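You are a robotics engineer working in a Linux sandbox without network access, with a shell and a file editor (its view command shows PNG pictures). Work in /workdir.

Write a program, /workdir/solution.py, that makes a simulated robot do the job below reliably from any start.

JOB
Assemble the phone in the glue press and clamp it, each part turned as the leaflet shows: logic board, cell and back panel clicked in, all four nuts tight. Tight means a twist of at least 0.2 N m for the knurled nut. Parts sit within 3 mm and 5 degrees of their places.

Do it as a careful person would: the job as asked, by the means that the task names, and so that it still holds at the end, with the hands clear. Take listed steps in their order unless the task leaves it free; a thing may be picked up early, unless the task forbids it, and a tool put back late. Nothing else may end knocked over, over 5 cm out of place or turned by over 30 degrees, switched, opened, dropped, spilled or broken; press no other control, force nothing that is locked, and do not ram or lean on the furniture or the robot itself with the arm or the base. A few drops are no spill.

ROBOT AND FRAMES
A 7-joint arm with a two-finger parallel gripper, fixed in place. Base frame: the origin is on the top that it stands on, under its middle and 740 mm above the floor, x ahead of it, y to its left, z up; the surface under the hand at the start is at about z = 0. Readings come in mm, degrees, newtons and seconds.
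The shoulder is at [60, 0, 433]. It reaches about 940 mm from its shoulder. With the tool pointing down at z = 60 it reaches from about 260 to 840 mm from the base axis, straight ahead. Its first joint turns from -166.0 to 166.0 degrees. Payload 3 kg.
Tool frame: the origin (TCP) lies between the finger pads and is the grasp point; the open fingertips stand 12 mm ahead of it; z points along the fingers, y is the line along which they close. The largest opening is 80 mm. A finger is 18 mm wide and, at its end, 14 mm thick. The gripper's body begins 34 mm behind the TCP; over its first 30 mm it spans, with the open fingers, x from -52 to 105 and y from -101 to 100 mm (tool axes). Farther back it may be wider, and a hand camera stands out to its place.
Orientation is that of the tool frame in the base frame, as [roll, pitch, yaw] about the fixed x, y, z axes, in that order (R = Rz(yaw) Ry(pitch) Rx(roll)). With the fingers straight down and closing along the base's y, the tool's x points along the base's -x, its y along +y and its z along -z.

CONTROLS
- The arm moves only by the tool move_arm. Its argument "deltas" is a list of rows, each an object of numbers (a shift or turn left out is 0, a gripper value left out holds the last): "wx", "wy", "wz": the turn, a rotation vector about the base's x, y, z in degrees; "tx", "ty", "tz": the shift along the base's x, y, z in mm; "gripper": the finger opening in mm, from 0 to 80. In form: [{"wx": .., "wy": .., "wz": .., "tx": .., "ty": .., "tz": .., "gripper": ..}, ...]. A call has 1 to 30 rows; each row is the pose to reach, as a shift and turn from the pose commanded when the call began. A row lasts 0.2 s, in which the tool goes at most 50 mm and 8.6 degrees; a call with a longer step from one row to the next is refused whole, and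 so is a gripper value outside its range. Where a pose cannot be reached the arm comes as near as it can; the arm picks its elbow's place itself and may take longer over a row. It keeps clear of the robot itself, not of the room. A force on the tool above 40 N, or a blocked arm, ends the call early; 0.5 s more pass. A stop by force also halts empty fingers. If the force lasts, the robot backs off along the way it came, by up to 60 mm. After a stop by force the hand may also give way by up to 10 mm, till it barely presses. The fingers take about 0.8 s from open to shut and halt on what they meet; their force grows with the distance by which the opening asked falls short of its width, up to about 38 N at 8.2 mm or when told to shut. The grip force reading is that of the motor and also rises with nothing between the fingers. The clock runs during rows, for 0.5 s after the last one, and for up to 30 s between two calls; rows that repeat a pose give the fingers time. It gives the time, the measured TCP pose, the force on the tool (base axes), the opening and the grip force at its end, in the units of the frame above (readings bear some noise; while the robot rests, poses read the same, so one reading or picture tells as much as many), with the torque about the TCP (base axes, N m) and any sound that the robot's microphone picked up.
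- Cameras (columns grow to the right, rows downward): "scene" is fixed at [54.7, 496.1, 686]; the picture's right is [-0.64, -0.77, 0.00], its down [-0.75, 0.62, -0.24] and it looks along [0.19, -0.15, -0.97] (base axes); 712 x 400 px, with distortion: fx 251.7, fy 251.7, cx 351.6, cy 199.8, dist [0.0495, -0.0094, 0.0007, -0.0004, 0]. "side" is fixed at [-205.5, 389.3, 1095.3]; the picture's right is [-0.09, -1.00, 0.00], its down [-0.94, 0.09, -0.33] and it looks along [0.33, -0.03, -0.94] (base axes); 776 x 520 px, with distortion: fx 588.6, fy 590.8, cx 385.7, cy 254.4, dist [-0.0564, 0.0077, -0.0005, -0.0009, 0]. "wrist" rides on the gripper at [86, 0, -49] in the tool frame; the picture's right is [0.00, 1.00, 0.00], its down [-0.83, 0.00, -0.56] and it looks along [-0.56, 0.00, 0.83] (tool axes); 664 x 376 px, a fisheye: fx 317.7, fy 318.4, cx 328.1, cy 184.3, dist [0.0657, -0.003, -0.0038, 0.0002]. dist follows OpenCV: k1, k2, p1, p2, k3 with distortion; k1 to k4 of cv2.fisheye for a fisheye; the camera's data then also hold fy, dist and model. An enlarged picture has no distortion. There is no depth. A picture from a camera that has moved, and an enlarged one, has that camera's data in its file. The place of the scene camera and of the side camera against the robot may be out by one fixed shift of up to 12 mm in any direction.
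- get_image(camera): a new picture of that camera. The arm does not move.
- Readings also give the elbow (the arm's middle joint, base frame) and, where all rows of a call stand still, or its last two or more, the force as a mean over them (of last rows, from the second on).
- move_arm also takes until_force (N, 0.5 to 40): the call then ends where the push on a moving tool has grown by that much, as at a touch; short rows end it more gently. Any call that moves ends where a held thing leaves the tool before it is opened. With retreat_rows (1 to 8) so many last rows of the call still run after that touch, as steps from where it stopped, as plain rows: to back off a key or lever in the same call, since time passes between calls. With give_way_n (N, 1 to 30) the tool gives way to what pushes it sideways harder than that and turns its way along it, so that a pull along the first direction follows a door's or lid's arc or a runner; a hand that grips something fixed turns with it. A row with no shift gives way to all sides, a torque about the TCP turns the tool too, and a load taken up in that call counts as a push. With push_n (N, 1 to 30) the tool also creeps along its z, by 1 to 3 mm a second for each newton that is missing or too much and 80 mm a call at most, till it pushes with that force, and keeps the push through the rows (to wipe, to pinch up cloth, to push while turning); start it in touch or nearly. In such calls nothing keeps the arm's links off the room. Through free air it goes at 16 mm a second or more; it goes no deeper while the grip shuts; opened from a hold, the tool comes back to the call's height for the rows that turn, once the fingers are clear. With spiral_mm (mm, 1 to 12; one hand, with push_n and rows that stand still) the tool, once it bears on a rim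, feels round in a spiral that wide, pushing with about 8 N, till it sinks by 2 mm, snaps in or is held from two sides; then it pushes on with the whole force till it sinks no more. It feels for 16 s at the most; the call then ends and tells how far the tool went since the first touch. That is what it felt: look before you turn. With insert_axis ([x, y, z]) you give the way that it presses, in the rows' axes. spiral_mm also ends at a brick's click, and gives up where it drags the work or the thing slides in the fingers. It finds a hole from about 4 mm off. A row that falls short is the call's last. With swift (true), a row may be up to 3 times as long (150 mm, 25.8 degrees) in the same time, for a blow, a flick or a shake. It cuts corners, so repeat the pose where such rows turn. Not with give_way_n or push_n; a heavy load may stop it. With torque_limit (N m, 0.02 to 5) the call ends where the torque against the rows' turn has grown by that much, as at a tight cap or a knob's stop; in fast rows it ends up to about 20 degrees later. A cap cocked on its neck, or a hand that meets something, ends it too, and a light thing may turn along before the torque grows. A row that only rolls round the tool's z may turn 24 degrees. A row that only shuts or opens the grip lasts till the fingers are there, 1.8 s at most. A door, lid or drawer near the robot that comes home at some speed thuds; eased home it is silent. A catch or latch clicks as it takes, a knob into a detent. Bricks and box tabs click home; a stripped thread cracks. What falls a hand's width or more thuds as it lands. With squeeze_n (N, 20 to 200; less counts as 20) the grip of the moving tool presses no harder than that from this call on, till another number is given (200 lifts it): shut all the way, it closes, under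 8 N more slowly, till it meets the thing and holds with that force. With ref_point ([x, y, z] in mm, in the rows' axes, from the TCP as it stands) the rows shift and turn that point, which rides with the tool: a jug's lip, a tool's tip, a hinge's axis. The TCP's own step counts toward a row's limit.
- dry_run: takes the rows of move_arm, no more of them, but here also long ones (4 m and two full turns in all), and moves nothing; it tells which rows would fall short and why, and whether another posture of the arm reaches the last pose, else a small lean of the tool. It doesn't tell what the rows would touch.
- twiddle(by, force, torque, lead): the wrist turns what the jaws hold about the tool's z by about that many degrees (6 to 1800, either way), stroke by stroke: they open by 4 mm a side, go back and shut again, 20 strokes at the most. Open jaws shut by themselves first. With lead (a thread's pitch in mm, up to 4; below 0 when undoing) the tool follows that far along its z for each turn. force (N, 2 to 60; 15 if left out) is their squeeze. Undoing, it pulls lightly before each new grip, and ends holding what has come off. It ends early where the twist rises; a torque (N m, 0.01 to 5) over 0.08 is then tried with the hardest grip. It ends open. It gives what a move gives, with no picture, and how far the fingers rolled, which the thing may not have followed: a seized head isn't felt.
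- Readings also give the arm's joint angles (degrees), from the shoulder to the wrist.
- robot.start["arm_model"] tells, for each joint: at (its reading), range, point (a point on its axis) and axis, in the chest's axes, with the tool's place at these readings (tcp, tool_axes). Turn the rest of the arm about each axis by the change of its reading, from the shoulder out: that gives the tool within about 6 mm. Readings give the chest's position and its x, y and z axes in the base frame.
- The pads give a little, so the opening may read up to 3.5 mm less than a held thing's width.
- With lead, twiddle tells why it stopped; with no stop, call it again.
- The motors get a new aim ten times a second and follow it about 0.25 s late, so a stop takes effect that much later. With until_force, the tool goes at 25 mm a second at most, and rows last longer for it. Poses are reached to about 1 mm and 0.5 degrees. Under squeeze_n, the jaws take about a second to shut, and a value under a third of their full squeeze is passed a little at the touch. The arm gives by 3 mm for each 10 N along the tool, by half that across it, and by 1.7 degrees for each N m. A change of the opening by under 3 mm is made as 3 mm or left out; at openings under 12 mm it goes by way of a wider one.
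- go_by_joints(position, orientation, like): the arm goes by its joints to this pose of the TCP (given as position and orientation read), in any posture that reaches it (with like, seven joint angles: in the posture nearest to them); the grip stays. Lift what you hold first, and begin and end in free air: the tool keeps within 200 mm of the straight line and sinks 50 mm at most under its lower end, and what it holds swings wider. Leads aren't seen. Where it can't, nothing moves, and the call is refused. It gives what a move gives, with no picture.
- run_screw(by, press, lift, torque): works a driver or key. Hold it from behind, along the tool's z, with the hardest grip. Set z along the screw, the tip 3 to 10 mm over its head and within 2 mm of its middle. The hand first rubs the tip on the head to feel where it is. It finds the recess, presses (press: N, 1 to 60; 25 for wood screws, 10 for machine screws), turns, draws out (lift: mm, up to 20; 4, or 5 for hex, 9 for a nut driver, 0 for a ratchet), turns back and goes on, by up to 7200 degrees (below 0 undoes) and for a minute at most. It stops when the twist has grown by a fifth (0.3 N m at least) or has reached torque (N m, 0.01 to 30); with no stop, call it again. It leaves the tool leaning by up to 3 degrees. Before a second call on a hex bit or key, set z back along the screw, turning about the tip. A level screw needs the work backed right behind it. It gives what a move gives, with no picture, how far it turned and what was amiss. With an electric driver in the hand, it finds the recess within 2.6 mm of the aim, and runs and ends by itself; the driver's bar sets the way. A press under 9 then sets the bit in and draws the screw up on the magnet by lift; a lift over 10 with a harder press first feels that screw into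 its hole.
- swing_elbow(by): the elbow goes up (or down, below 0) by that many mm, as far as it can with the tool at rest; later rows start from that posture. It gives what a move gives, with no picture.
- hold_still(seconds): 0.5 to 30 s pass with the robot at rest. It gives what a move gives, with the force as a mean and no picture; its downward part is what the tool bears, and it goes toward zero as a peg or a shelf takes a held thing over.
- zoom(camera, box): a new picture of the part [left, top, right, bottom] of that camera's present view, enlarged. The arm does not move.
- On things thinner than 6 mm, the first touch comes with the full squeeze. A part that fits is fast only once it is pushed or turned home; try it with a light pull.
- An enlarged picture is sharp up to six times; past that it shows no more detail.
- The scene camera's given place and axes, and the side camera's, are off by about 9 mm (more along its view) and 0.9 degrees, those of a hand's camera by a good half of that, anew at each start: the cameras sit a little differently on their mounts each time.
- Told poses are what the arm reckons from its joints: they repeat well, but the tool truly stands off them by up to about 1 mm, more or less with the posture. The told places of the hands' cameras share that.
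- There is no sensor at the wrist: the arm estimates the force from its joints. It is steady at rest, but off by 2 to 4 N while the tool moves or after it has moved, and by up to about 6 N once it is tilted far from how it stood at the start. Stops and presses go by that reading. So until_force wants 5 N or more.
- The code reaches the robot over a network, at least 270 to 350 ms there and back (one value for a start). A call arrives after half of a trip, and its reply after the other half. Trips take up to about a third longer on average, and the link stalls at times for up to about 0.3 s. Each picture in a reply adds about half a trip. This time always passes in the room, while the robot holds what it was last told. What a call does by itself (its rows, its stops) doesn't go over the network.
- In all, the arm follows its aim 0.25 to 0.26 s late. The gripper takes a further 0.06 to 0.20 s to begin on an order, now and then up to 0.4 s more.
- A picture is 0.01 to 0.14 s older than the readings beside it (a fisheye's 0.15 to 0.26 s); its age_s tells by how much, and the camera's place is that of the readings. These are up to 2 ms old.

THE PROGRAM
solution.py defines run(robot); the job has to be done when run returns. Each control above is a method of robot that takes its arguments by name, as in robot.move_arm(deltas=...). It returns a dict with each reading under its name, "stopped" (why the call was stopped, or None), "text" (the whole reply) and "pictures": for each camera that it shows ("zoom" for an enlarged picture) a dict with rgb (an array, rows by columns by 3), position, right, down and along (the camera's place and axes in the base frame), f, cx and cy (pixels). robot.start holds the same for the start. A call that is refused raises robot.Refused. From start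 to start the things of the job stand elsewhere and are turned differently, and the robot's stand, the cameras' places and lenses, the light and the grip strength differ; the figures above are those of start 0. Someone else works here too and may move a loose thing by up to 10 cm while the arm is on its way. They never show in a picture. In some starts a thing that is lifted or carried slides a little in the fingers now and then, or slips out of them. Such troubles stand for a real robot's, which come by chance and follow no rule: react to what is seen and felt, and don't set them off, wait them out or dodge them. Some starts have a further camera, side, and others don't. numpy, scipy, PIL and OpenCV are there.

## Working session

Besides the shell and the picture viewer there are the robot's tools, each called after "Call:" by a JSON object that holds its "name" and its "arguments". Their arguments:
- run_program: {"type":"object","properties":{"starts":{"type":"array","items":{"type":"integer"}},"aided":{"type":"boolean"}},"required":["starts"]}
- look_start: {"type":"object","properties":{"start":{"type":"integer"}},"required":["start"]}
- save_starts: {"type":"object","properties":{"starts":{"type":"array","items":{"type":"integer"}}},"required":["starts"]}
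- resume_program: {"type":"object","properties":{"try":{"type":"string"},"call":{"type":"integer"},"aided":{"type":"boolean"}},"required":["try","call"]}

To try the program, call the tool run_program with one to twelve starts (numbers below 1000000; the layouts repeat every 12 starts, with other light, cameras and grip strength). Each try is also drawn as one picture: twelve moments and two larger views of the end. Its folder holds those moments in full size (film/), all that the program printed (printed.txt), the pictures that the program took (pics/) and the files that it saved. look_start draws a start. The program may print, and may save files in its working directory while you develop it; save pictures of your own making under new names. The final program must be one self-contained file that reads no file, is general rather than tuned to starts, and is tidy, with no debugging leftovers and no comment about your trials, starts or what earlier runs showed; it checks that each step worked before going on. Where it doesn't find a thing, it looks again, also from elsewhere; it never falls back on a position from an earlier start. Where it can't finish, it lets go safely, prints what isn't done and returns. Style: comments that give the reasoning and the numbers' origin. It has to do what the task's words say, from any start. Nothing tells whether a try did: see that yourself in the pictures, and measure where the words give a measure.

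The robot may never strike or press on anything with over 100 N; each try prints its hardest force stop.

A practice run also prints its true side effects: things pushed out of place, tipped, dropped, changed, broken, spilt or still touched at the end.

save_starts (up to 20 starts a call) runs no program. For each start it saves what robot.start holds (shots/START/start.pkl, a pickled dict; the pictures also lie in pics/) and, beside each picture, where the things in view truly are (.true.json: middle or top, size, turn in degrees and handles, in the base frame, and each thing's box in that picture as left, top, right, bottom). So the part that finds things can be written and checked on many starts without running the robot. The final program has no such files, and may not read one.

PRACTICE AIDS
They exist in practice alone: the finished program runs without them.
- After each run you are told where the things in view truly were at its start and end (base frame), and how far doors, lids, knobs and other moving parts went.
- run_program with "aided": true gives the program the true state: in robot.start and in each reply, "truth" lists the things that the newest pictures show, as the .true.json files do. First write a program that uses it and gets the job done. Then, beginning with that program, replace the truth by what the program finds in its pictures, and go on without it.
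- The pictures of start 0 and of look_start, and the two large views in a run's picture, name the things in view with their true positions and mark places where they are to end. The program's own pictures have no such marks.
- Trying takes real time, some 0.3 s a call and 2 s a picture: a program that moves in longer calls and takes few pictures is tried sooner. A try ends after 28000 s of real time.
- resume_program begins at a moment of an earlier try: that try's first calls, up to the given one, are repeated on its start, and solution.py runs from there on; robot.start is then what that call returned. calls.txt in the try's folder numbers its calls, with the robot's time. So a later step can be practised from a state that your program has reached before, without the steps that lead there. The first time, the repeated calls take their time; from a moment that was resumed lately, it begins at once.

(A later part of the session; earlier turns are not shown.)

```bash
cd /workdir && cat src/e_arm.py src/f_find.py
```

```text
# ----------------------------------------------------------------------------
# The arm: its geometry, and the calls that move it.
# ----------------------------------------------------------------------------

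TIP = 12.0      # the fingertips stand this far ahead of the TCP
MOUNT = np.array([[0, -0.8269, -0.5624, 86], [1, 0, 0, 0], [0, -0.5624, 0.8269, -48.6], [0, 0, 0, 1]])


def hand(at, yaw, pitch=0.0, roll=0.0):
    """A tool pose with the fingers down and the camera's side toward yaw; pitch swings the fingers that way."""
    return pose(*at, yaw) @ np.diag([1.0, -1, -1, 1]) @ twist(turn=(0, pitch, 0)) @ twist(turn=(roll, 0, 0))


def jaw_middle(gap):
    """The jaws' middle wanders along the tool's y as they open, as pictures of the fingers show."""
    return -0.018 * gap


def between(a, b, share):
    m = twist(turn=turn_between(a, b) * share) @ a
    m[:3, 3] = a[:3, 3] + (b[:3, 3] - a[:3, 3]) * share
    return m


def finger_screen(gap):
    """The fingers in the tool frame, a little oversize, as something that hides."""
    s = Shape()
    for i in (1, -1):
        for thick, z0, z1 in ((15.5, -7, 12.5), (27, -34, -7)):
            s.prism(rect(19.5, thick + 1, 0, jaw_middle(gap) + i * (gap / 2 + thick / 2 - 0.5)), z0, z1, "")
    return s


class Trouble(Exception):
    """A step did not work."""


class Arm:
    def __init__(self, robot):
        self.robot = robot
        self.fix = np.eye(4)            # of the wrist camera on its mount
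        self.lens = View(robot.start["pictures"]["wrist"])
        self.snaps = 0                  # clicks heard so far
        self.note(robot.start)
        self.aim = self.tcp             # the pose last commanded: rows count from it

    def note(self, reply):
        self.reply = reply
        self.tcp = np.eye(4)
        self.tcp[:3, :3] = Rotation.from_euler("xyz", reply["orientation"], degrees=True).as_matrix()
        self.tcp[:3, 3] = reply["position"]
        self.joints = np.array(reply["joint angles"], float)
        self.gap = reply["finger_gap"]
        self.snaps += any(line.startswith("heard") and "snap" in line for line in reply["text"].splitlines())
        if "left the tool" in (reply.get("stopped") or ""):
            self.aim = self.tcp
            raise Trouble("it has slipped out of the fingers")
        return reply

    def rows(self, poses):
        return [dict(zip(("tx", "ty", "tz", "wx", "wy", "wz"),
                         np.r_[p[:3, 3] - self.aim[:3, 3], turn_between(self.aim, p)].tolist())) for p in poses]

    def move(self, *goals, step=45.0, turn=8.0, gap=None, rest=1, **options):
        """Go through the poses in straight lines, so many mm and degrees a row. True if the arm got to the last."""
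        path = [self.aim]
        for goal in goals:
            last = path[-1]
            n = int(max(norm(goal[:3, 3] - last[:3, 3]) / step, norm(turn_between(last, goal)) / turn)) + 1
            path += [between(last, goal, (k + 1) / n) for k in range(n)]
        path = path[1:] + [path[-1]] * rest
        while path:
            part, path = path[:30], path[30:]
            rows = [row if gap is None else dict(row, gripper=float(gap)) for row in self.rows(part)]
            reply = self.note(self.robot.move_arm(deltas=rows, **options))
            if reply["stopped"] or "out of reach" in reply["text"]:
                self.aim = self.tcp
                return False
            self.aim = part[-1]
        return True

    def grip(self, gap):
        return self.move(self.aim, gap=gap)

    def feel(self, goal, step, force=7.0):
        """Go toward the goal; True if something is touched first. The force is noisy, so a touch has to repeat."""
        last = None
        for _ in range(6):
            if self.move(goal, step=step, until_force=force):
                return False
            if last is not None and norm(self.tcp[:3, 3] - last) < 0.7:
                break
            last, step = self.tcp[:3, 3], min(step, 1.5)
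        return True

    def settle(self, goal, back, within):
        """Come to the goal more exactly than one move does; True if something is touched first.

        The joints stick, so each new try, aimed off by what the last one missed, starts from 3 mm back.
        """
        aim = goal
        for tries in range(5):
            if tries:
                self.move(shifted(aim, 3 * unit(back)), rest=0)
            if self.feel(aim, 2):
                return True
            miss = self.tcp[:3, 3] - goal[:3, 3]
            if norm(miss) < within:
                break
            aim = shifted(aim, -0.8 * miss)
        return False

    def go_by_joints(self, goal, like):
        try:
            self.note(self.robot.go_by_joints(
                position=goal[:3, 3].tolist(), like=np.asarray(like, float).tolist(),
                orientation=Rotation.from_matrix(goal[:3, :3]).as_euler("xyz", degrees=True).tolist()))
        except self.robot.Refused:
            return False
        there = not self.reply["stopped"] and norm(self.tcp[:3, 3] - goal[:3, 3]) < 3
        self.aim = goal if there else self.tcp
        return there

    def look(self, point, field):
        """An enlarged picture from the wrist camera that takes in `field` mm round the point."""
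        self.lens.camera = self.tcp @ MOUNT @ self.fix
        half = np.clip(field / 2 * self.lens.scale(point), self.lens.size[0] / 12, 200)    # sharp up to six times
        middle = np.clip(self.lens.project(np.asarray(point, float)), (half, 20), self.lens.size - (half, 20))
        box = np.r_[middle - (half, 20), middle + (half, 20)]
        picture = self.robot.zoom(camera="wrist", box=[int(b) for b in box])["pictures"]["zoom"]
        return View(picture, self.fix, Shape().add(finger_screen(self.gap), self.tcp, False))
# ----------------------------------------------------------------------------
# Searching a picture for a kind of thing.
# ----------------------------------------------------------------------------


def chroma(rgb):
    """Colours as complex numbers: the angle is the hue, the size the saturation."""
    r, g, b = np.moveaxis(np.asarray(rgb, np.float32), -1, 0)
    return (r - (g + b) / 2 + 0.866j * (g - b)) / (r + g + b + 40)


def likeness(seen, colour):
    """How well chromas fit a paint, 0 to 1. Glare pales a colour, and a cast shifts it by up to 0.05."""
    want = complex(chroma(colour))
    if abs(want) < 0.01:
        return np.exp(-np.abs(seen / 0.12) ** 2)
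    turned = seen * abs(want) / want
    pale = np.maximum(0.55 * abs(want) - turned.real, 0) / (0.03 + 0.12 * abs(want))
    loud = np.maximum(turned.real - 2 * abs(want), 0) / 0.05
    return np.exp(-pale ** 2 - loud ** 2 - (turned.imag / (0.05 + 0.3 * np.abs(turned.real))) ** 2)


def patch_points(outline):
    low, high = outline.min(0), outline.max(0)
    return np.stack(np.meshgrid(*np.linspace(low, high, 6).T), -1).reshape(-1, 2)


def paint_match(kind, place, view, screen=None):
    """How well the picture shows the thing's colours where it is thought to be; None if it can't tell."""
    patches = [(at_height(patch_points(outline), kind.top - 0.5), colour) for outline, colour in kind.paint]
    facing = unit(apply(inv(place), view.eye) - kind.middle)[2]
    if facing < 0.3:        # its top is turned away
        patches = [((kind.skin - kind.middle) * 0.6 + kind.middle, kind.under)] if facing < -0.3 or not kind.period else []
    marks = []
    for points, colour in patches:
        points = apply(place, points)
        points = points[view.shows(points, screen)]
        if len(points) > 8:
            marks.append(likeness(chroma(sample(view.rgb, view.project(points))), colour).mean())
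    return float(np.exp(np.log(np.array(marks) + 0.05).mean()) / 1.05) if marks else None


def edge_field(tones):
    """Per pixel, the edge's doubled direction as a complex number whose size nears 1 for a clear edge."""
    gx, gy = (cv2.Sobel(tones, cv2.CV_32F, *order) / 8 for order in ((1, 0), (0, 1)))
    strength = (gx * gx + gy * gy).sum(2) + 0.02 ** 2
    field = np.dstack([(gx * gx - gy * gy).sum(2) / strength, 2 * (gx * gy).sum(2) / strength])
    return cv2.GaussianBlur(field, (0, 0), 0.7).view(np.complex64)[..., 0]


def from_above(view, middle, extent, height, cell):
    """The picture redrawn on a level square: the pixels' places, their tones, and which of them it shows."""
    ticks = np.arange(-extent / 2, extent / 2, cell)
    grid = np.dstack(np.meshgrid(middle[0] + ticks, middle[1] + ticks, [height]))
    uv = view.project(grid)
    blur = round(max(0.6, 0.5 * cell * view.scale(np.r_[middle[:2], height])), 1)
    return grid, cv2.GaussianBlur(sample(view.tones(blur), uv), (0, 0), 0.5), view.inside(uv)


def peaks(score, apart, most, least):
    score = score.copy()
    for _ in range(most):
        row, column = np.unravel_index(score.argmax(), score.shape)
        if score[row, column] < least:
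            return
        yield float(score[row, column]), (row, column)
        cv2.circle(score, (int(column), int(row)), int(apart), 0, -1)


def tumbles(kind):
    """Turns that tip a thing every way, some 25 degrees apart, less those that look alike."""
    turns = [np.eye(4)]
    for tip in (25, 48, 70, 90, 115, 135, 155, 180)[:4 if len(kind.ups) > 1 else 8]:
        sides = np.arange(0, kind.period or 1, 45 if 40 < tip < 140 else 90 if tip < 180 else 360)
        turns += [twist(turn=pose(yaw=side)[:3, 0] * tip) for side in sides]
    return turns


def edge_wealth(kind, place, eye):
    """How much edge the thing shows, against what it shows from above: a fit that explains more is worth more."""
    def length(eye):
        points, along = kind.shape.seen(eye, kind.radius / 20)
        return np.linalg.norm(np.cross(along, unit(eye - points)), axis=1).sum()

    own, faces = apply(inv(place), eye), kind.size.prod() / kind.size
    area = np.abs(unit(own - kind.middle)) @ faces / faces[2]
    return (length(own) / length((UP + 0.01) * 1e5)) ** 0.5 * min(1, area) ** 0.25


def search(kind, view, middle, extent, level, most=4, tumbled=False):
    """Scores and poses of likely things at about that level, in a square round the middle: upright ones, or any.

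    The picture is redrawn in the plane of the thing's top, and where it has the thing's main
    colour it is matched with the thing's edges at every turn.
    """
    cell = np.clip(kind.radius / 20, 0.7, 4)        # mm to a pixel: each thing is drawn at about one size
    half = int((norm(kind.size) / 2 if tumbled else kind.radius) / cell) + 2
    anchor = kind.middle if tumbled else UP * kind.top
    grid, tones, shown = from_above(view, middle, extent, level + anchor[2], cell)
    outline, colour = kind.paint[0]
    seen = chroma(np.exp(tones) - 40)
    coloured = np.maximum(likeness(seen, colour), tumbled * likeness(seen, kind.under))
    coloured = cv2.GaussianBlur(np.float32(coloured * shown), (0, 0), 0.8)
    coloured = cv2.dilate(coloured, np.ones((2 * int(norm(outline.mean(0)) / cell) + 3,) * 2, np.uint8))
    rows, columns = np.nonzero(coloured > 0.3)
    if not len(rows):
        return []
    crop = np.s_[max(rows.min() - half, 0):rows.max() + half, max(columns.min() - half, 0):columns.max() + half]
    grid, coloured, field = grid[crop], coloured[crop], edge_field(tones[crop]) * shown[crop]
    padded = [fft.next_fast_len(n + half) for n in field.shape]
    spectrum = fft.fft2(field, padded)
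    best, best_turn, turns = np.zeros(field.shape), np.zeros(field.shape, int), []
    for tip in tumbles(kind) if tumbled else [np.eye(4)]:
        points, along = kind.shape.seen(tip[2, :3] * 1e5, cell / 2)
        near = np.abs(points[:, 2] - kind.top) < (np.inf if tumbled else 5.5 if kind is CHASSIS else 3)
        edges, along = apply(tip, points[near] - anchor) @ (1, 1j, 0) / cell, apply(tip, along[near]) @ (1, 1j, 0)
        weight = (edge_wealth(kind, tip, UP * 1e5) if tumbled else 1) / np.abs(along).sum()
        normals = -along ** 2 / (np.abs(along) + 1e-9) * weight
        # The rim moves by 2.3 pixels a step.
        for yaw in np.arange(0, 360 if abs(tip[2, 2]) < 0.99 else kind.period or 1, min(10, 130 / half)):
            turn = np.exp(1j * np.radians(yaw))
            kernel = np.zeros(padded, np.complex64)
            np.add.at(kernel, (np.rint((edges * turn).imag).astype(int), np.rint((edges * turn).real).astype(int)),
                      normals * turn ** 2)
            score = fft.ifft2(spectrum * fft.fft2(kernel).conj()).real[:len(best), :best.shape[1]]
            best_turn[score > best] = len(turns)
            best = np.maximum(best, score)
            turns.append(pose(yaw=yaw) @ tip @ twist(-anchor))
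    return [(score, shifted(turns[best_turn[at]], grid[at]))
            for score, at in peaks(best * coloured, 0.6 * min(kind.size[:2]) / cell, most, 0.15)]


def find_leaflet(view, press):
    """The leaflet's pose, by its four edges, and how clear the faintest of them is. It faces the press's +y side."""
    field = edge_field(view.tones(2.5)).view(np.float32).reshape(*view.rgb.shape[:2], 2)
    share = np.linspace(-0.45, 0.45, 16)[:, None]
    middles = np.array([(0, 0, 0), (0, 0, 306), (-210, 0, 153), (210, 0, 153)], float)[:, None]
    along = np.array([(420, 0, 0), (420, 0, 0), (0, 0, 306), (0, 0, 306)], float)[:, None]
    shifts = np.dstack(np.meshgrid(np.arange(-160, 160, 4), np.arange(120, 300, 4), [0])).reshape(-1, 1, 1, 3)
    best = (0, None)
    for yaw in np.arange(-25, 25.1, 1.5):
        leaning = pose(yaw=yaw) @ SHEET
        points = apply(press, apply(leaning, middles + share * along) + shifts)
        uv, n = view.normals(points, unit(along) @ (press @ leaning)[:3, :3].T)
        seen = sample(field, uv)
        edges = ((seen[..., 0] * (n[..., 0] ** 2 - n[..., 1] ** 2) + 2 * seen[..., 1] * n[..., 0] * n[..., 1])
                 * view.inside(uv)).mean(2)
        score = edges.mean(1) + edges.min(1)
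        k = score.argmax()
        best = max(best, (score[k] / 2, press @ pose(*shifts[k, 0, 0], yaw)), key=lambda b: b[0])
    return best


def find_press(view, middle, extent):
    """The press's pose, either way round, and the share of its edges that the picture bears out."""
    found = [fit(PRESS.shape, place, [view], (5, 5, 8, 0.5, 0.5, 1.5), enough=0.9, tries=12)
             for score, place in search(PRESS, view, middle, extent, 0, 2) if score > 0.25]
    return surest(found + [(None, 0.0)])


def surest(found):
    return max(found, key=lambda f: f[1])


def judge(kind, guess, views, screen, spread, tries):
    """The pose that the edges give, and how sure that is by edges and colours, 0 to 1."""
    place, support = fit(kind.shape, guess, views, spread, screen, 0.8, tries)
    paints = [m for m in (paint_match(kind, place, view, screen) for view in views) if m is not None]
    return place, support * max(paints, default=0.5) ** 0.5       # glare can wash out any one view


def upright(kind, place):
    return pose(*(apply(place, kind.middle) - kind.middle), yaw_of(place))


def examine(kind, guess, views, screen, enough=0.7):
    """The pose of a thing near the guess and how sure that is. Short of enough, it may be tipped."""
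    level, loose = (3, 3, 5, 1, 1, 4), (3, 3, 4, 10, 10, 5)
    best = judge(kind, upright(kind, guess), views, screen, level, 4)
    if kind.period == 360:
        best = surest([best, judge(kind, upright(kind, best[0]) @ pose(yaw=180), views, screen, level, 4)])
    if 0.12 < best[1] < enough or tilt_of(guess) > 5:
        starts = [guess] + [kind.turned(upright(kind, best[0]), pose(yaw=yaw)[:3, 0] * tip)
                            for tip in ((15,) if kind.period else (22, 48)) for yaw in range(0, 360, 45)]
        tipped = surest(judge(kind, start, views, screen, loose, 1) for start in starts)
        tipped = surest([tipped, judge(kind, tipped[0], views, screen, loose, 5)])
        if tipped[1] > best[1] + 0.08:
            return tipped
    return best


def examine_stray(kind, guess, views, screen):
    """The same for a thing that has fallen: it may lie on any face, and its outline is the same turned over."""
    def weigh(start, spread, tries):
        place, sure = judge(kind, start, views, screen, spread, tries)
        return place, sure, sure * np.mean([edge_wealth(kind, place, view.eye) for view in views])

    def best_of(starts, spread, tries):
        return max((weigh(start, spread, tries) for start in starts), key=lambda found: found[2])

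    loose = (4, 4, 4, 10, 10, 8)
    # Seen from one side, a flat thing looks the same when it is tipped as far the other way.
    sight = unit(views[-1].eye - apply(guess, kind.middle))
    across = np.cross(guess[:3, 2], sight) * np.sign(guess[:3, 2] @ sight)
    mirrored = kind.turned(guess, unit(across) * 2 * np.degrees(np.arcsin(min(norm(across), 1))))
    best = best_of([guess, kind.levelled(guess), mirrored], loose, 4)
    if len(kind.ups) == 1:
        axes = best[0][:3, :3].T[:3 if kind.period == 360 else 2 if kind.period else 1]
        other = best_of([kind.turned(best[0], 180 * axis) for axis in axes], loose, 4)
        best = other if other[2] > best[2] + 0.02 else best
    return best[0], min(best[1:])


def showing(views, point, screen):
    return [view for view in views if view.shows(point[None], screen, 10)[0]]


def sightings(kind, views, screen, wanted, doubt, levels, tumbled):
    """The likeliest places of so many things of the kind. doubt(place) lowers the score of a place."""
    hits = [(place, score * doubt(place)) for view in views for level in levels
            for score, place in search(kind, view, *view.field(), level, kind.count + 3 + 4 * tumbled, tumbled)
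            if showing([view], apply(place, kind.middle), screen)]
    found = []
    for guess, score in sorted(hits, key=lambda hit: -hit[1]):
        if score < 0.2 or len(found) == wanted + 4 or sum(sure > 0.6 for _, sure in found) == wanted and not tumbled:
            break
        middle = apply(guess, kind.middle)
        if all(norm((middle - apply(place, kind.middle))[:2]) > 0.6 * min(kind.size[:2]) for place, _ in found):
            seen = showing(views, middle, screen)
            place, sure = (examine_stray(kind, guess, seen, screen) if tumbled else
                           examine(kind, guess, seen, screen, 0.55 if len(found) < wanted else 0))
            found.append((place, sure * score ** 0.5))
    return [place for place, sure in sorted(found, key=lambda f: -f[1])[:wanted] if sure > 0.25]


def is_bare(view, spot, radius):
    """Whether the picture shows no edge within the radius."""
    grid, tones, _ = from_above(view, spot, 2 * radius, 0, 2)
    within = np.linalg.norm(grid - spot, axis=2) < radius
    return view.shows(grid[within]).all() and np.abs(edge_field(tones))[within].max() < 0.3
```

```bash
cd /workdir && cat src/g_room.py src/h_pilot.py
```

```text
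# ----------------------------------------------------------------------------
# Where the arm can go: its joints' limits, and what stands in the room.
# ----------------------------------------------------------------------------


class Chain:
    """The arm's kinematics, for many postures at once."""

    def __init__(self, start):
        model, chest, tool = start["arm_model"], np.eye(4), np.eye(4)
        chest[:3, :3], chest[:3, 3] = np.transpose(start["chest axes"]), start["chest position"]
        tool[:3, :3], tool[:3, 3] = Rotation.from_matrix(np.transpose(model["tool_axes"])).as_matrix(), model["tcp"]
        self.tool, self.points = chest @ tool, apply(chest, model["point"])
        self.axes = unit(np.array(model["axis"]) @ chest[:3, :3].T)
        self.at = np.array(model["at"], float)
        self.low, self.high = np.array(model["range"], float).T
        self.shoulder = self.points[0]
        self.spins = np.zeros((7, 4, 4))        # each joint's turn is the exponential of its spin
        for spin, point, axis in zip(self.spins, self.points, self.axes):
            spin[:3, :3], spin[:3, 3] = np.cross(np.eye(3), axis), np.cross(point, axis)

    def forward(self, joints):
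        """The tool's poses, and a point and the direction of each joint's axis."""
        m = np.tile(np.eye(4), (len(joints), 1, 1))
        points, axes = [], []
        for point, axis, k, angle in zip(self.points, self.axes, self.spins, np.radians(joints - self.at).T):
            points.append(m[:, :3, :3] @ point + m[:, :3, 3])
            axes.append(m[:, :3, :3] @ axis)
            m = m @ (np.eye(4) + np.sin(angle)[:, None, None] * k + (1 - np.cos(angle))[:, None, None] * (k @ k))
        return m @ self.tool, np.stack(points, 1), np.stack(axes, 1)

    def guess(self, goals):
        """Postures with the elbow up, from which the goals are near."""
        out = goals[:, :2, 3] - 200 * goals[:, :2, 2] - self.shoulder[:2]
        bearing = np.degrees(np.arctan2(out[:, 1], out[:, 0]))
        yaw = np.degrees(np.arctan2(-goals[:, 0, 1], goals[:, 1, 1]))       # of the camera's side, reversed
        middle = (self.low[6] + self.high[6]) / 2
        joints = np.tile([0.0, 35, 0, 120, 0, 25, 0], (len(goals), 1))
        joints[:, 0], joints[:, 6] = bearing, wrap(bearing - yaw - middle) + middle
        return joints

    def solve(self, goals, seeds=None):
        """Postures for the goals by damped least squares, and which of them get there."""
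        goals = np.array(goals)
        joints = self.guess(goals) if seeds is None else np.array(np.broadcast_to(seeds, (len(goals), 7)), float)
        low, high = self.low + 2, self.high - 2
        ease = np.array([1, 1, 0.02, 1, 1, 1, 1])       # joint 3 swings the elbow aside
        busy = np.arange(len(goals))
        for _ in range(40):
            tool, points, axes = self.forward(joints[busy])
            miss = np.c_[(goals[busy, :3, 3] - tool[:, :3, 3]) / 300,
                         Rotation.from_matrix(goals[busy, :3, :3] @ tool[:, :3, :3].transpose(0, 2, 1)).as_rotvec()]
            rates = np.dstack([np.cross(axes, tool[:, None, :3, 3] - points) / 300, axes])
            off = np.abs(miss).max(1) > 1e-3
            busy, miss, rates = busy[off], miss[off], rates[off]
            if not len(busy):
                break
            now, free = joints[busy], np.tile(ease, (len(busy), 1))
            for _ in range(2):      # the second time without the joints that push against their ends
                eased = rates * free[..., None]
                step = eased @ np.linalg.solve(rates.transpose(0, 2, 1) @ eased + 4e-4 * np.eye(6), miss[..., None])
                step = np.degrees(step[..., 0])
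                free = ease * ~((now <= low) & (step < 0) | (now >= high) & (step > 0))
            joints[busy] = np.clip(now + step / np.maximum(1, np.abs(step).max(1, keepdims=True) / 25), low, high)
        return joints, ~np.isin(np.arange(len(goals)), busy)

    def strain(self, joints):
        """A cost for postures near a joint's end, with the elbow swung aside or with the wrist turned over."""
        room = np.minimum(joints - self.low, self.high - joints)
        ends = (np.maximum(0, 1 - room / [20, 10, 20, 12, 20, 12, 30]) ** 2).sum(-1)
        return 4 * ends + np.abs(joints[..., 2]) / 30 + 3 * (np.abs(joints[..., 4]) > 100)

    def balls(self, joints):
        """Middles and radii of balls that take in the forearm and the wrist."""
        tool, points, axes = (a[0] for a in self.forward(np.array([joints])))
        middles = np.vstack([points[4] - np.outer([0, 80, 160, 240], axes[4]), points[4] + np.outer([-60, 60], axes[5]),
                             apply(tool, [(0, 0, -240), (0, 0, -195), (0, 0, -150), (55, 0, -125)])])
        return middles, np.array([55, 60, 60, 60, 50, 50, 45, 50, 48, 35.0])


def finger_skin():
    """A finger with its pad at y = 0: 14 mm thick at the tip, 26 mm from 35 mm behind it."""
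    points = skin((-9, 0, -34), (9, 20, TIP), 2.5)
    return points * np.c_[np.interp(points[:, 2], (-23, TIP), (10.5 / 9, 1)),
                          np.interp(points[:, 2], (-23, TIP), (26.4 / 20, 14.3 / 20)), np.ones(len(points))]


FINGER = finger_skin()
# The palm, the housing behind it, a lump on its back, and the camera on its bracket, as touches on the table show them.
BODY = [skin((-32, -101, -34), (32, 101, -34), 5), skin((-32, -101, -100), (32, 101, -34), 12),
        skin((-52, -40, -100), (-32, 40, -45), 6),
        np.vstack([skin((32, -18, -80), (96, 18, -47), 6), skin((96, -18, -85), (107, 18, -56), 6)])]


def stand_shape():
    """The robot's own mount: a plate on a foot, the arm's column with the 10 to 20 mm it keeps clear, and a post."""
    s = Shape().prism(rect(335, 347, -20.5, 46.5), 0, 100, "")
    s.prism(circle(165, 60, 0, 12), 100, 520, "").prism(circle(185, 60, 0, 12), 100, 240, "")
    s.prism(rect(150, 190, -15), 100, 240, "")
    return s.prism(circle(100, -150, 175, 8), 100, 1200, "")


SHEET = twist((0, 0, 2.6), (-28.8, 0, 0))       # the leaflet, 420 x 306 mm, leans back so on its easel
LEAFLET = Shape().add(Shape().prism(rect(420, 2, 0, 1), 0, 306), SHEET)
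WALL = Shape().prism(rect(4000, 1000, 0, 940), 0, 2000)         # the table ends some 460 mm behind the press


def easel_shape(spare):
    """The leaflet's board and the strut behind it."""
    strut = Shape().prism(np.array([(0, 0), (180, 0), (180, 270), (148, 270)]), -170, 170)
    board = Shape().prism(rect(420 + 2 * spare, 8 + 2 * spare, 0, 4), -spare, 306 + spare)
    return Shape().add(board, SHEET, False).add(strut, twist(turn=np.full(3, 120 / 3 ** 0.5)), False)


class Thing:
    def __init__(self, kind, place, stray=False):
        self.kind, self.place = kind, place
        self.stray = stray      # whether it is no longer as it was laid out
        self.seat = None        # its place in the press, once it is built in
        self.fumbles = 0        # how often the fingers have failed to take it where it lies
        self.turned = 0.0       # degrees, of a nut on its stud

    @property
    def middle(self):
        return apply(self.place, self.kind.middle)


class Room:
    def __init__(self, start):
        self.chain = Chain(start)
        self.stand = stand_shape()
        self.beyond = Shape()       # the leaflet and the wall behind it, once found
        self.press = None
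        self.things = []

    def of(self, kind):
        return [thing for thing in self.things if thing.kind is kind]

    def set_leaflet(self, place, spare):
        self.beyond = Shape().add(easel_shape(spare), place, False).add(WALL, self.press, False)

    def set_press(self, place):
        self.press = place
        for thing in self.things:
            if thing.seat is not None:
                thing.place = place @ thing.seat

    def walls(self):
        return Shape().add(self.stand, edges=False).add(self.beyond, edges=False)

    def screen(self, *without):
        """All that stands on the table."""
        s = self.walls()
        if self.press is not None and PRESS not in without:
            s.add(PRESS.shape, self.press, False)
        for thing in self.things:
            if thing not in without:
                s.add(thing.kind.solid, thing.place, False)
        return s

    def obstacles(self, without=None, floor=TRAY_TOP):
        """The same with the table. That counts as high as the trays, or as the leaflet till it is found."""
        return self.screen(without).prism(rect(4000, 4000), -100, floor - 0.5 if self.beyond.solids else 300, "")

    @staticmethod
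    def finger_slack(obstacles, tool, gap, most):
        fingers = [tool @ twist((0, jaw_middle(gap) + side * gap / 2, 0), (0, 0, 90 - 90 * side)) for side in (1, -1)]
        return min(obstacles.distance(apply(finger, FINGER), most).min() for finger in fingers)

    def slacks(self, obstacles, tool, gap, joints, load=None, most=15.0):
        """The room round each part of the hand, a load (points in the tool frame) and the forearm, up to `most`.

        The farther from the fingertips, the more is kept spare.
        """
        yield self.finger_slack(obstacles, tool, gap, most)
        for part in BODY:
            yield obstacles.distance(apply(tool, part), most + 1.5).min() - 1.5
        if load is not None:
            yield obstacles.distance(apply(tool, load), most).min()
        middles, radii = self.chain.balls(joints)
        yield (obstacles.distance(middles, most + 65) - radii).min() - 5

    def is_free(self, obstacles, tool, gap, joints, spare, load=None):
        return all(slack >= spare for slack in self.slacks(obstacles, tool, gap, joints, load, max(spare, 0) + 1))
# ----------------------------------------------------------------------------
# Getting about: routes through the joints' space, and places to look from.
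# ----------------------------------------------------------------------------


class Pilot:
    def __init__(self, arm, room):
        self.arm, self.room, self.chain = arm, room, room.chain
        self.dice = np.random.default_rng(0)
        self.held = None        # the thing in the fingers
        self.hold = None        # its pose in the tool frame

    @property
    def load(self):
        return apply(self.hold, self.held.kind.skin) if self.held else None

    def look(self, point, field):
        """A picture in which the held thing counts as hiding what is behind it."""
        view = self.arm.look(point, field)
        if self.held:
            view.hand.add(self.held.kind.solid, self.arm.tcp @ self.hold, False)
        return view

    def ranked(self, tools, costs, seeds=None):
        """The numbers and postures of the poses that the arm reaches, the cheapest first."""
        joints, there = self.chain.solve(tools, seeds)
        costs = costs + self.chain.strain(joints) + np.abs(joints - self.arm.joints).max(1) / 150
        return [(k, joints[k]) for k in np.argsort(costs) if there[k]]

    def waypoints(self, start, end):
        """Postures along the way from one to another, but lifted and drawn in or out."""
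        seeds = np.linspace(start, end, 5)
        along = self.chain.forward(seeds)[0]
        tools, height = [], along[[0, -1], 2, 3].max()
        for tool in along:
            out = np.r_[tool[:2, 3] - self.chain.shoulder[:2], 0]
            tools += [shifted(tool, unit(out) * (r - norm(out)) + UP * (height + lift - tool[2, 3]))
                      for r in (norm(out), 0.8 * norm(out), 320, 420) for lift in (10, 60, 130, 220, 320)]
        joints, there = self.chain.solve(tools, np.repeat(seeds, len(tools) // len(seeds), 0))
        return joints[there]

    def route(self, start, end, clear):
        """The postures to stop at on the shortest way whose legs are clear. A leg is checked once it is wanted."""
        if clear(start, end):
            return [end]
        stops = np.array([start, end] + [q for q in self.waypoints(start, end) if clear(q, q)])
        places = self.chain.forward(stops)[0][:, :3, 3]
        lengths = np.linalg.norm(places[:, None] - places, axis=2) + np.abs(stops[:, None] - stops).max(2) + 100
        checked = set()
        while True:
            left, onward = dijkstra(lengths, indices=1, return_predecessors=True)
            if np.isinf(left[0]):
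                return []
            path = [0]
            while path[-1] != 1:
                a, b = path[-1], onward[path[-1]]
                if (a, b) not in checked and not clear(stops[a], stops[b]):
                    lengths[a, b] = lengths[b, a] = np.inf
                    break
                checked.add((a, b))
                path.append(b)
            else:
                return list(stops[path[1:]])

    def travel(self, goal, joints):
        """Go to the pose, in that posture, round all that is known to be in the way."""
        arm, obstacles, load, refused = self.arm, self.room.obstacles(self.held), self.load, []

        def clear(a, b):
            share = np.linspace(0, 1, int(np.abs(b - a).max() / 2) + 1 + (a is not b))[:, None]
            postures = a + (b - a) * share
            tools = self.chain.forward(postures)[0]
            path = tools[:, :3, 3]
            # go_by_joints refuses to stray by 200 mm or to sink by 50. Low down, a moved thing may stand anywhere.
            stray = np.linalg.norm(path - path[0] - (path[-1] - path[0]) * share, axis=1).max()
            lower_end = min(path[0, 2], path[-1, 2])
            return (stray < 170 and path[:, 2].min() > max(lower_end - 40, min(lower_end, 90) - 6)
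                    and not any(np.allclose(np.r_[a, b], leg, atol=1) for leg in refused)
                    and all(self.room.is_free(obstacles, tools[k], arm.gap, postures[k], spare, load)
                            for k in self.dice.permutation(len(tools))))

        for _ in range(5):
            for most in (9, 4):
                spare = min(min(self.room.slacks(obstacles, t, arm.gap, q, load, most))
                            for t, q in ((arm.tcp, arm.joints), (goal, joints))) - 1.5
                if route := self.route(arm.joints, joints, clear):
                    break
            for stop in route:
                leg = np.r_[arm.joints, stop]
                if not arm.go_by_joints(goal if stop is route[-1] else self.chain.forward(stop[None])[0][0], stop):
                    if arm.reply["stopped"]:
                        raise Trouble("stopped on the way: " + arm.reply["stopped"])
                    refused.append(leg)
                    break
            else:
                return bool(route)
        return False

    def go_to_view(self, point, tools, costs, seeds=None, spare=12):
        """Travel to the cheapest of the poses that is free and has the point in sight."""
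        walls, obstacles, load, tries = self.room.walls(), self.room.obstacles(self.held), self.load, 0
        for k, joints in self.ranked(tools, costs, seeds):
            hidden = walls.distance(point[None])[0] > 1 and walls.hides(point[None], (tools[k] @ MOUNT)[:3, 3])[0]
            if not hidden and self.room.is_free(obstacles, tools[k], self.arm.gap, joints, spare, load):
                tries += 1
                if self.travel(tools[k], joints):
                    return True
                if tries == 3:
                    break
        return False

    def go_to_see(self, point, distance, slant=0, pitches=(0, 15, 30), cost=lambda tool: 0):
        """Bring the camera to that distance from the point, to look down on it at about that slant."""
        tools, costs = [], []
        for lean, bearing in [(0, 0)] + [(s, b) for s in (15, 30, 45) for b in range(0, 360, 45)]:
            sight = (pose(yaw=bearing) @ twist(turn=(0, lean, 0)))[:3, 2]
            for turned in (hand((0, 0, 0), yaw, pitch) for yaw in range(0, 360, 30) for pitch in pitches):
                camera = turned @ MOUNT
                right, down, along = -sight @ camera[:3, :3]
                # The fingers come into the picture 17 degrees below its middle.
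                if abs(right) < 0.4 and -0.6 < down < 0.1:
                    tools.append(shifted(turned, point + distance * sight - camera[:3, 3]))
                    costs.append(abs(lean - slant) / 10 + 4 * (1 - along) + cost(tools[-1]))
        return self.go_to_view(point, tools, np.array(costs))

    def go_to_peek(self, point, hover, joints):
        """Go near the hover pose, to see the point along another line of sight: two lines give its depth."""
        first = unit((hover @ MOUNT)[:3, 3] - point)
        tools, costs = [], []
        for shift in [(0, 0, 60)] + [apply(pose(yaw=yaw), (out, 0, up)) for yaw in range(0, 360, 30)
                                     for out in (50, 90) for up in (25, 60, 100)]:
            tool = shifted(hover, shift)
            camera = tool @ MOUNT
            sight = unit(camera[:3, 3] - point)
            right, down, along = -sight @ camera[:3, :3]
            if abs(right) < 0.6 and -0.6 < down < 0.15:
                tools.append(tool)
                costs.append(max(0, 0.5 - norm(sight - first)) * 15 + 4 * (1 - sight[2]) + norm(shift) / 100)
        # A little chance in the choice gets a second look out of a glare.
        return bool(tools) and self.go_to_view(point, tools, costs + self.dice.random(len(costs)) / 2, joints, 6)
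```

```bash
cd /workdir && cat src/i_plan.py
```

```text
# ----------------------------------------------------------------------------
# Choosing how to hold a thing, so that the hand has room both where it lies and where it goes.
# ----------------------------------------------------------------------------

# Far things are reached only with the fingers leaning out, things beside the robot's mount with them
# leaning in. Leaning the other way, past 35 degrees, would put the camera on the table; past 57, the back.
PITCHES = (0, 8, -8, 16, -16, 24, -24, 30, -30, 35, -35, 41, 46, 50, 54, 57)
OPEN_TO_TAKE, OPEN_TO_LEAVE = 7.0, 3.5      # beyond the thing's width; the jaws make no step under 3 mm
CARRY = STUD_TOP + 8                        # the height of a load's underside on its way
MOST_DROP = 15.0                            # from the guides' tops to the chassis's floor, and a little

# A pose to work at: its posture, the shift that takes the hand clear, and how far a load has to fall from it.
Way = namedtuple("Way", "cost tool joints back drop")
NO_WAY = Way(np.inf, None, None, None, 0)


def fingers_at(point, yaw, pitch):
    """The tool pose whose fingertips reach down to the point. Leaning fingers work with their lower corner."""
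    side, corner = np.copysign(1, pitch), np.interp(abs(pitch), (0, 24, 48, 72), (-9, -3, 0.5, 3.5))
    return pose(*point, yaw) @ hand((side * corner, 0, 0), 0, pitch) @ twist((9 * side, 0, -TIP))


def lean_cost(tools):
    lean = np.degrees(np.arccos(np.clip(-tools[..., 2, 2], -1, 1)))
    return lean / 25 + (lean / 35) ** 2


def turns_of(kind):
    """A round thing may be taken, and put down, at any turn."""
    return np.array([pose(yaw=yaw) for yaw in ((0,) if kind.period else range(0, 360, 10))])


def spans_of(kind, place):
    """Where the fingers can span a thing that lies so.

    Each span is a frame in the top face with y across the thing, the length and the width there, the bites and a cost.
    """
    faces = [(0, 0, 0), (180, 0, 0), (0, 90, 0)] + [(0, -90, 0), (90, 0, 0), (-90, 0, 0)] * bool(kind.period)
    for turn in faces:
        face = twist(kind.middle, turn)
        if (place @ turns_of(kind) @ face)[:, 2, 2].max() > 0.5:
            size = np.abs(kind.size @ face[:3, :3])
            bites = (min(size[2] - 0.3, size[2] / 2 + 4),) if any(turn) else kind.bites
            for yaw in (0, 90, 180, 270) if kind.period else (0, 180) if turn[1] else (0,):
                length, width = size[1::-1] if yaw % 180 else size[:2]
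                yield face @ pose(0, 0, size[2] / 2, yaw), length * bool(kind.period or turn[1]), width, bites, 0
    for yaw, x, y, width in kind.chips if place[2, 2] > 0.5 else ():
        yield from ((pose(x, y, kind.top, yaw + turn), 0, width, (kind.top - 2.4,), 4) for turn in (0, 180))


def grips_of(kind, place, pitches=PITCHES):
    """Tool poses in the thing's frame, the widths that they span, and costs for being off its middle or shallow."""
    found = []
    for frame, length, width, bites, cost in spans_of(kind, place):
        step = 3 if length < 40 else 6
        steps = int(max(0, length / 2 - 3) / step)
        for off in np.arange(-steps, steps + 1) * step if width + OPEN_TO_TAKE < 80 else ():
            for pitch in pitches:
                for rank, bite in enumerate(bites):
                    tool = frame @ fingers_at((off, 0, -bite), 0, pitch) @ twist((0, -jaw_middle(width), 0))
                    found.append((tool, round(width, 2), cost + 4 * abs(off) / (length or 1) + 1.6 * rank ** 3))
    return [np.array(column) for column in zip(*found)]


def tipped_by(kind, places):
    """The angles between these poses and the right way up."""
    return np.degrees(np.arccos(np.clip((places[..., 2, :3] @ kind.ups.T).max(-1), -1, 1)))


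def least_tip(kind, grips):
    """How near to the right way up a hand at the table's level can bring a thing that it holds so."""
    hands = np.array([hand((0, 0, 0), 0, pitch, roll) for pitch in range(-38, 59, 4) for roll in (-20, 0, 20)])
    return tipped_by(kind, hands[:, None] @ np.linalg.inv(grips)).min(0)


class Planner:
    def __init__(self, room):
        self.room, self.chain = room, room.chain
        self.dice = np.random.default_rng(0)
        self.failed = []        # tool poses that did not work: the next try should be a different one

    def postures(self, tools, weight=1.0):
        """Postures for an array of tool poses, and their costs: endless where the arm does not reach."""
        joints, costs = np.zeros(tools.shape[:-2] + (7,)), np.full(tools.shape[:-2], np.inf)
        sane = (tools[..., 2, 2] < 0.1) & (np.abs(tools[..., 2, 1]) < 0.7)      # else the palm is under the table
        if sane.any():
            joints[sane], there = self.chain.solve(tools[sane])
            costs[sane] = np.where(there, self.chain.strain(joints[sane]), np.inf)
        for tool in self.failed:
            costs += 4 * np.exp(-(((tools - tool)[..., :3, :] / (0.4, 0.4, 0.4, 25)) ** 2).sum((-2, -1)))
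        return joints, costs + weight * lean_cost(tools)

    @staticmethod
    def cheapest(judge, tools, joints, costs):
        """The best of the ways that `judge` makes of the poses; it can only add to their costs."""
        best = NO_WAY
        for k in np.argsort(costs):
            if costs[k] >= best.cost:
                break
            best = min(best, judge(costs[k], tools[k], joints[k]), key=lambda way: way.cost)
        return best

    def way(self, cost, obstacles, tool, joints, gap, back, drop=0):
        """The way to a pose, if the hand can go straight back from it by that shift.

        Near its own mount the robot keeps a clearance that is only roughly known, so being there costs.
        """
        tools = [shifted(tool, back * share) for share in (0, 0.3, 0.6, 1)]
        postures, there = self.chain.solve(tools, joints)
        if not (there.all() and np.abs(postures - joints).max() < 40
                and all(self.room.is_free(obstacles, t, gap, q, 0.5) for t, q in zip(tools[1:], postures[1:]))):
            return NO_WAY
        slack = min(min(self.room.slacks(self.room.stand, t, gap, q, most=8)) for t, q in zip(tools, postures))
        return Way(cost + (8 - slack) / 3, tool, joints, back, drop)

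    def taker(self, thing, width):
        """A judge of poses to take the thing from."""
        # The trays' outlines are not known. The hand keeps above their level if it can, else above the thing's own.
        low, gap = max(0, thing.kind.lowest(thing.place)), width + OPEN_TO_TAKE
        floors = [TRAY_TOP] * bool(2 * thing.middle[2] - low > TRAY_TOP + 2) + [low] * bool(low < TRAY_TOP - 1)
        rooms = [self.room.obstacles(floor=floor) for floor in floors or [low]]

        def judge(cost, tool, joints):
            raised = shifted(tool, UP * thing.stray)        # the fingertips may touch what a stray thing lies on
            for k, obstacles in enumerate(rooms):
                if self.room.is_free(obstacles, raised, gap, joints, 1):
                    cost += 2 * k + (3 - min(self.room.slacks(obstacles, raised, gap, joints, most=3))) / 2
                    backs = [way * max(40, (CARRY - thing.place[2, 3]) / max(way[2], 0.6)) for way in (UP, -tool[:3, 2])]
                    best = self.way(cost, obstacles, tool, joints, gap, backs[0])
                    return best if best.cost < cost + 0.1 else min(
                        best, self.way(cost + 0.1, obstacles, tool, joints, gap, backs[1]), key=lambda way: way.cost)
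            return NO_WAY
        return judge

    def putter(self, thing, height, width):
        """A judge of poses to put the thing down from. Where the fingers have no room, they let go higher up."""
        obstacles, gap = self.room.obstacles(thing, 0), width + OPEN_TO_LEAVE + 1.5

        def judge(cost, tool, joints):
            def free(drop):
                return self.room.is_free(obstacles, shifted(tool, UP * drop), gap, joints, 0.7)

            low, drop = 0.0, 0.0 if free(0) else MOST_DROP
            if drop and not free(drop):
                return NO_WAY
            while drop - low > 0.3:
                low, drop = (low, (low + drop) / 2) if free((low + drop) / 2) else ((low + drop) / 2, drop)
            back = UP * max(25, CARRY - height - drop)
            return self.way(cost + 0.4 * drop, obstacles, shifted(tool, UP * drop), joints, gap, back, drop)
        return judge

    def poses_to_put(self, kind, place, grips):
        """For each grip, all the tool poses that have the thing at the place."""
        ends = [twist(kind.middle, (90 - 90 * up[2], 0, 0)) @ twist(-kind.middle) for up in kind.ups]
        tools = np.concatenate([place @ turns_of(kind) @ end @ grips[:, None] for end in ends], 1)
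        return (tools, *self.postures(tools, 2))

    def way_to_take(self, thing, place=None):
        """The best way to take the thing, with the cost of then putting it at the place, and the width held.

        Without a place, it is to be held so that it can be put down the right way up, or as nearly so as can be.
        """
        kind = thing.kind
        grips, widths, costs = grips_of(kind, thing.place)
        takes = thing.place @ turns_of(kind) @ grips[:, None]
        takes = (takes, *self.postures(takes))
        if place is None:
            costs = costs + least_tip(kind, grips) / 4
        least = costs + takes[2].min(1)
        if place is not None:
            puts = self.poses_to_put(kind, place, grips)
            least += puts[2].min(1)
            putters = {width: self.putter(thing, place[2, 3], width) for width in set(widths)}
        takers = {width: self.taker(thing, width) for width in set(widths)}
        best = NO_WAY, 0
        for k in np.argsort(least):
            if least[k] >= best[0].cost:
                break
            way = self.cheapest(takers[widths[k]], *(part[k] for part in takes))
            cost = costs[k] + way.cost
            if place is not None and cost < best[0].cost:
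                cost += self.cheapest(putters[widths[k]], *(part[k] for part in puts)).cost
            if cost < best[0].cost:
                best = way._replace(cost=cost), widths[k]
        return best

    def way_to_put(self, thing, hold, width, place):
        """The best way to put the thing, as it is held, at the place."""
        puts = self.poses_to_put(thing.kind, place, inv(hold)[None])
        return self.cheapest(self.putter(thing, place[2, 3], width), *(part[0] for part in puts))

    def way_to_tip(self, thing, hold, width, spot):
        """The best way to set a thing that is held the wrong way up on the spot, so that it falls over toward the right."""
        kind = thing.kind
        tools = [hand(spot, yaw, pitch, roll) for yaw in range(0, 360, 30) for pitch in range(-44, 90, 4)
                 for roll in (0, -12, 12, -24, 24, -36, 36)]
        tools = np.array([shifted(tool, np.r_[(spot - apply(tool @ hold, kind.middle))[:2], -kind.lowest(tool @ hold)])
                          for tool in tools])
        joints, costs = self.postures(tools, 0)
        costs += tipped_by(kind, tools @ hold) / 2 + 4 * np.abs(tools[:, 2, 1])
        return self.cheapest(self.putter(thing, 0, width), tools, joints, costs)

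    def way_to_touch(self, spot, without, leeway, drag=np.zeros(3)):
        """The best way to set the shut fingertips on a spot, or within the leeway of it along its x and y."""
        obstacles, point = self.room.obstacles(without, 0), spot[:3, 3]
        tools = np.array([hand(point, yaw_of(spot) + turn, pitch) @ twist((9 * np.sign(pitch), 0, -TIP))
                          for turn in range(0, 360, 30) for pitch in PITCHES[:11]])
        joints, costs = self.postures(tools, 4)
        shifts = np.dstack(np.meshgrid(*(np.linspace(-x, x, 5) for x in leeway), [0])).reshape(-1, 3)
        shifts = apply(pose(yaw=yaw_of(spot)), np.unique(shifts, axis=0))
        shares = np.linspace(0, 1, int(norm(drag) / 8) + 2)

        def judge(cost, tool, joints):
            free = all(self.room.is_free(obstacles, shifted(tool, drag * share), 0, joints, 1.5) for share in shares)
            return self.way(cost, obstacles, tool, joints, 0, UP * max(20, CARRY - point[2])) if free else NO_WAY

        return self.cheapest(judge, [shifted(tool, shift) for tool in tools for shift in shifts],
                             np.repeat(joints, len(shifts), 0),
                             (costs[:, None] + np.linalg.norm(shifts, axis=1) / 4).ravel())

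    def drags(self, thing):
        """Shifts, the best first, that bring a hemmed-in or leaning thing to lie flat with room for the fingers."""
        kind, others = thing.kind, self.room.screen(thing)
        flat = kind.levelled(thing.place)
        low, downhill = kind.lowest(thing.place), np.cross(turn_between(flat, thing.place), UP)
        # Its outline is taken 1 mm small, for it may touch what hems it in.
        outline = apply(flat, (kind.skin - kind.middle) * (1 - 2 / kind.size) + kind.middle)
        grips, widths, costs = grips_of(kind, flat, (0,))
        found = []
        for bearing in range(0, 360, 20):
            way, level, luck = pose(yaw=bearing)[:3, 0], 2 * kind.lowest(flat) - low, 1.5 * self.dice.random()
            for length in np.arange(2, 2 * kind.radius + 40, 2):
                heights = np.maximum(others.heights(outline + way * length), min(low, TRAY_TOP))
                if heights.max() > level + 1:
                    break
                level = heights.max()
                if length < 12 or length % 6 == 0:
                    place = shifted(flat, way * length + UP * (level + 1 - kind.lowest(flat)))
                    room = max(self.room.finger_slack(others, tool, width + OPEN_TO_TAKE, 4) - cost / 4
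                               for grip, width, cost in zip(grips, widths, costs) if cost % 4 == 0
                               for tool in (place @ turns_of(kind)[::3] @ grip) if abs(tool[2, 1]) < 0.3)
                    # What it leans on or lies against may be a rail or a tray's edge, which are not known.
                    away = min(1, length / (1.5 * kind.radius)) * (1.5 + 2 * unit(downhill) @ way * (norm(downhill) > 4))
                    steady = (heights > level - 1).mean()
                    found.append((room + away + 3 * steady + luck - length / 60, way * length))
        return [shift for _, shift in sorted(found, key=lambda f: -f[0])]

    def way_to_turn(self, nut):
        """The best stroke for turning a nut clockwise: the way to its start, and the poses along it."""
        obstacles, gap = self.room.obstacles(), NUT.size[0] + OPEN_TO_TAKE
        # At this height the pads have the nut's rim all the way down the thread.
        point, best = nut.place[:3, 3] + UP, (NO_WAY, [])
        for pitch in PITCHES[:11]:
            tools = np.array([fingers_at(point, -7.5 * k, pitch) for k in range(48)])
            tools = tools @ twist((0, -jaw_middle(NUT.size[0]), 0))
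            joints, costs = self.postures(tools, 2)
            if costs.min() + 2 > best[0].cost:
                continue
            costs += [0 if np.isfinite(cost) and self.room.is_free(obstacles, tool, gap, q, 2) else np.inf
                      for tool, q, cost in zip(tools, joints, costs)]
            for first in range(48):
                for steps in (22, 16, 12, 8, 5):        # under half a turn: a row's turn counts from the call's start
                    run = (first + np.arange(steps + 1)) % 48
                    cost = costs[run].mean() + 44 / steps
                    if cost < best[0].cost and np.abs(np.diff(joints[run], axis=0)).max() < 15:
                        way = self.way(cost, obstacles, tools[first], joints[first], gap, 30 * UP)
                        best = (way, tools[run]) if way.cost < best[0].cost else best
        return best
```

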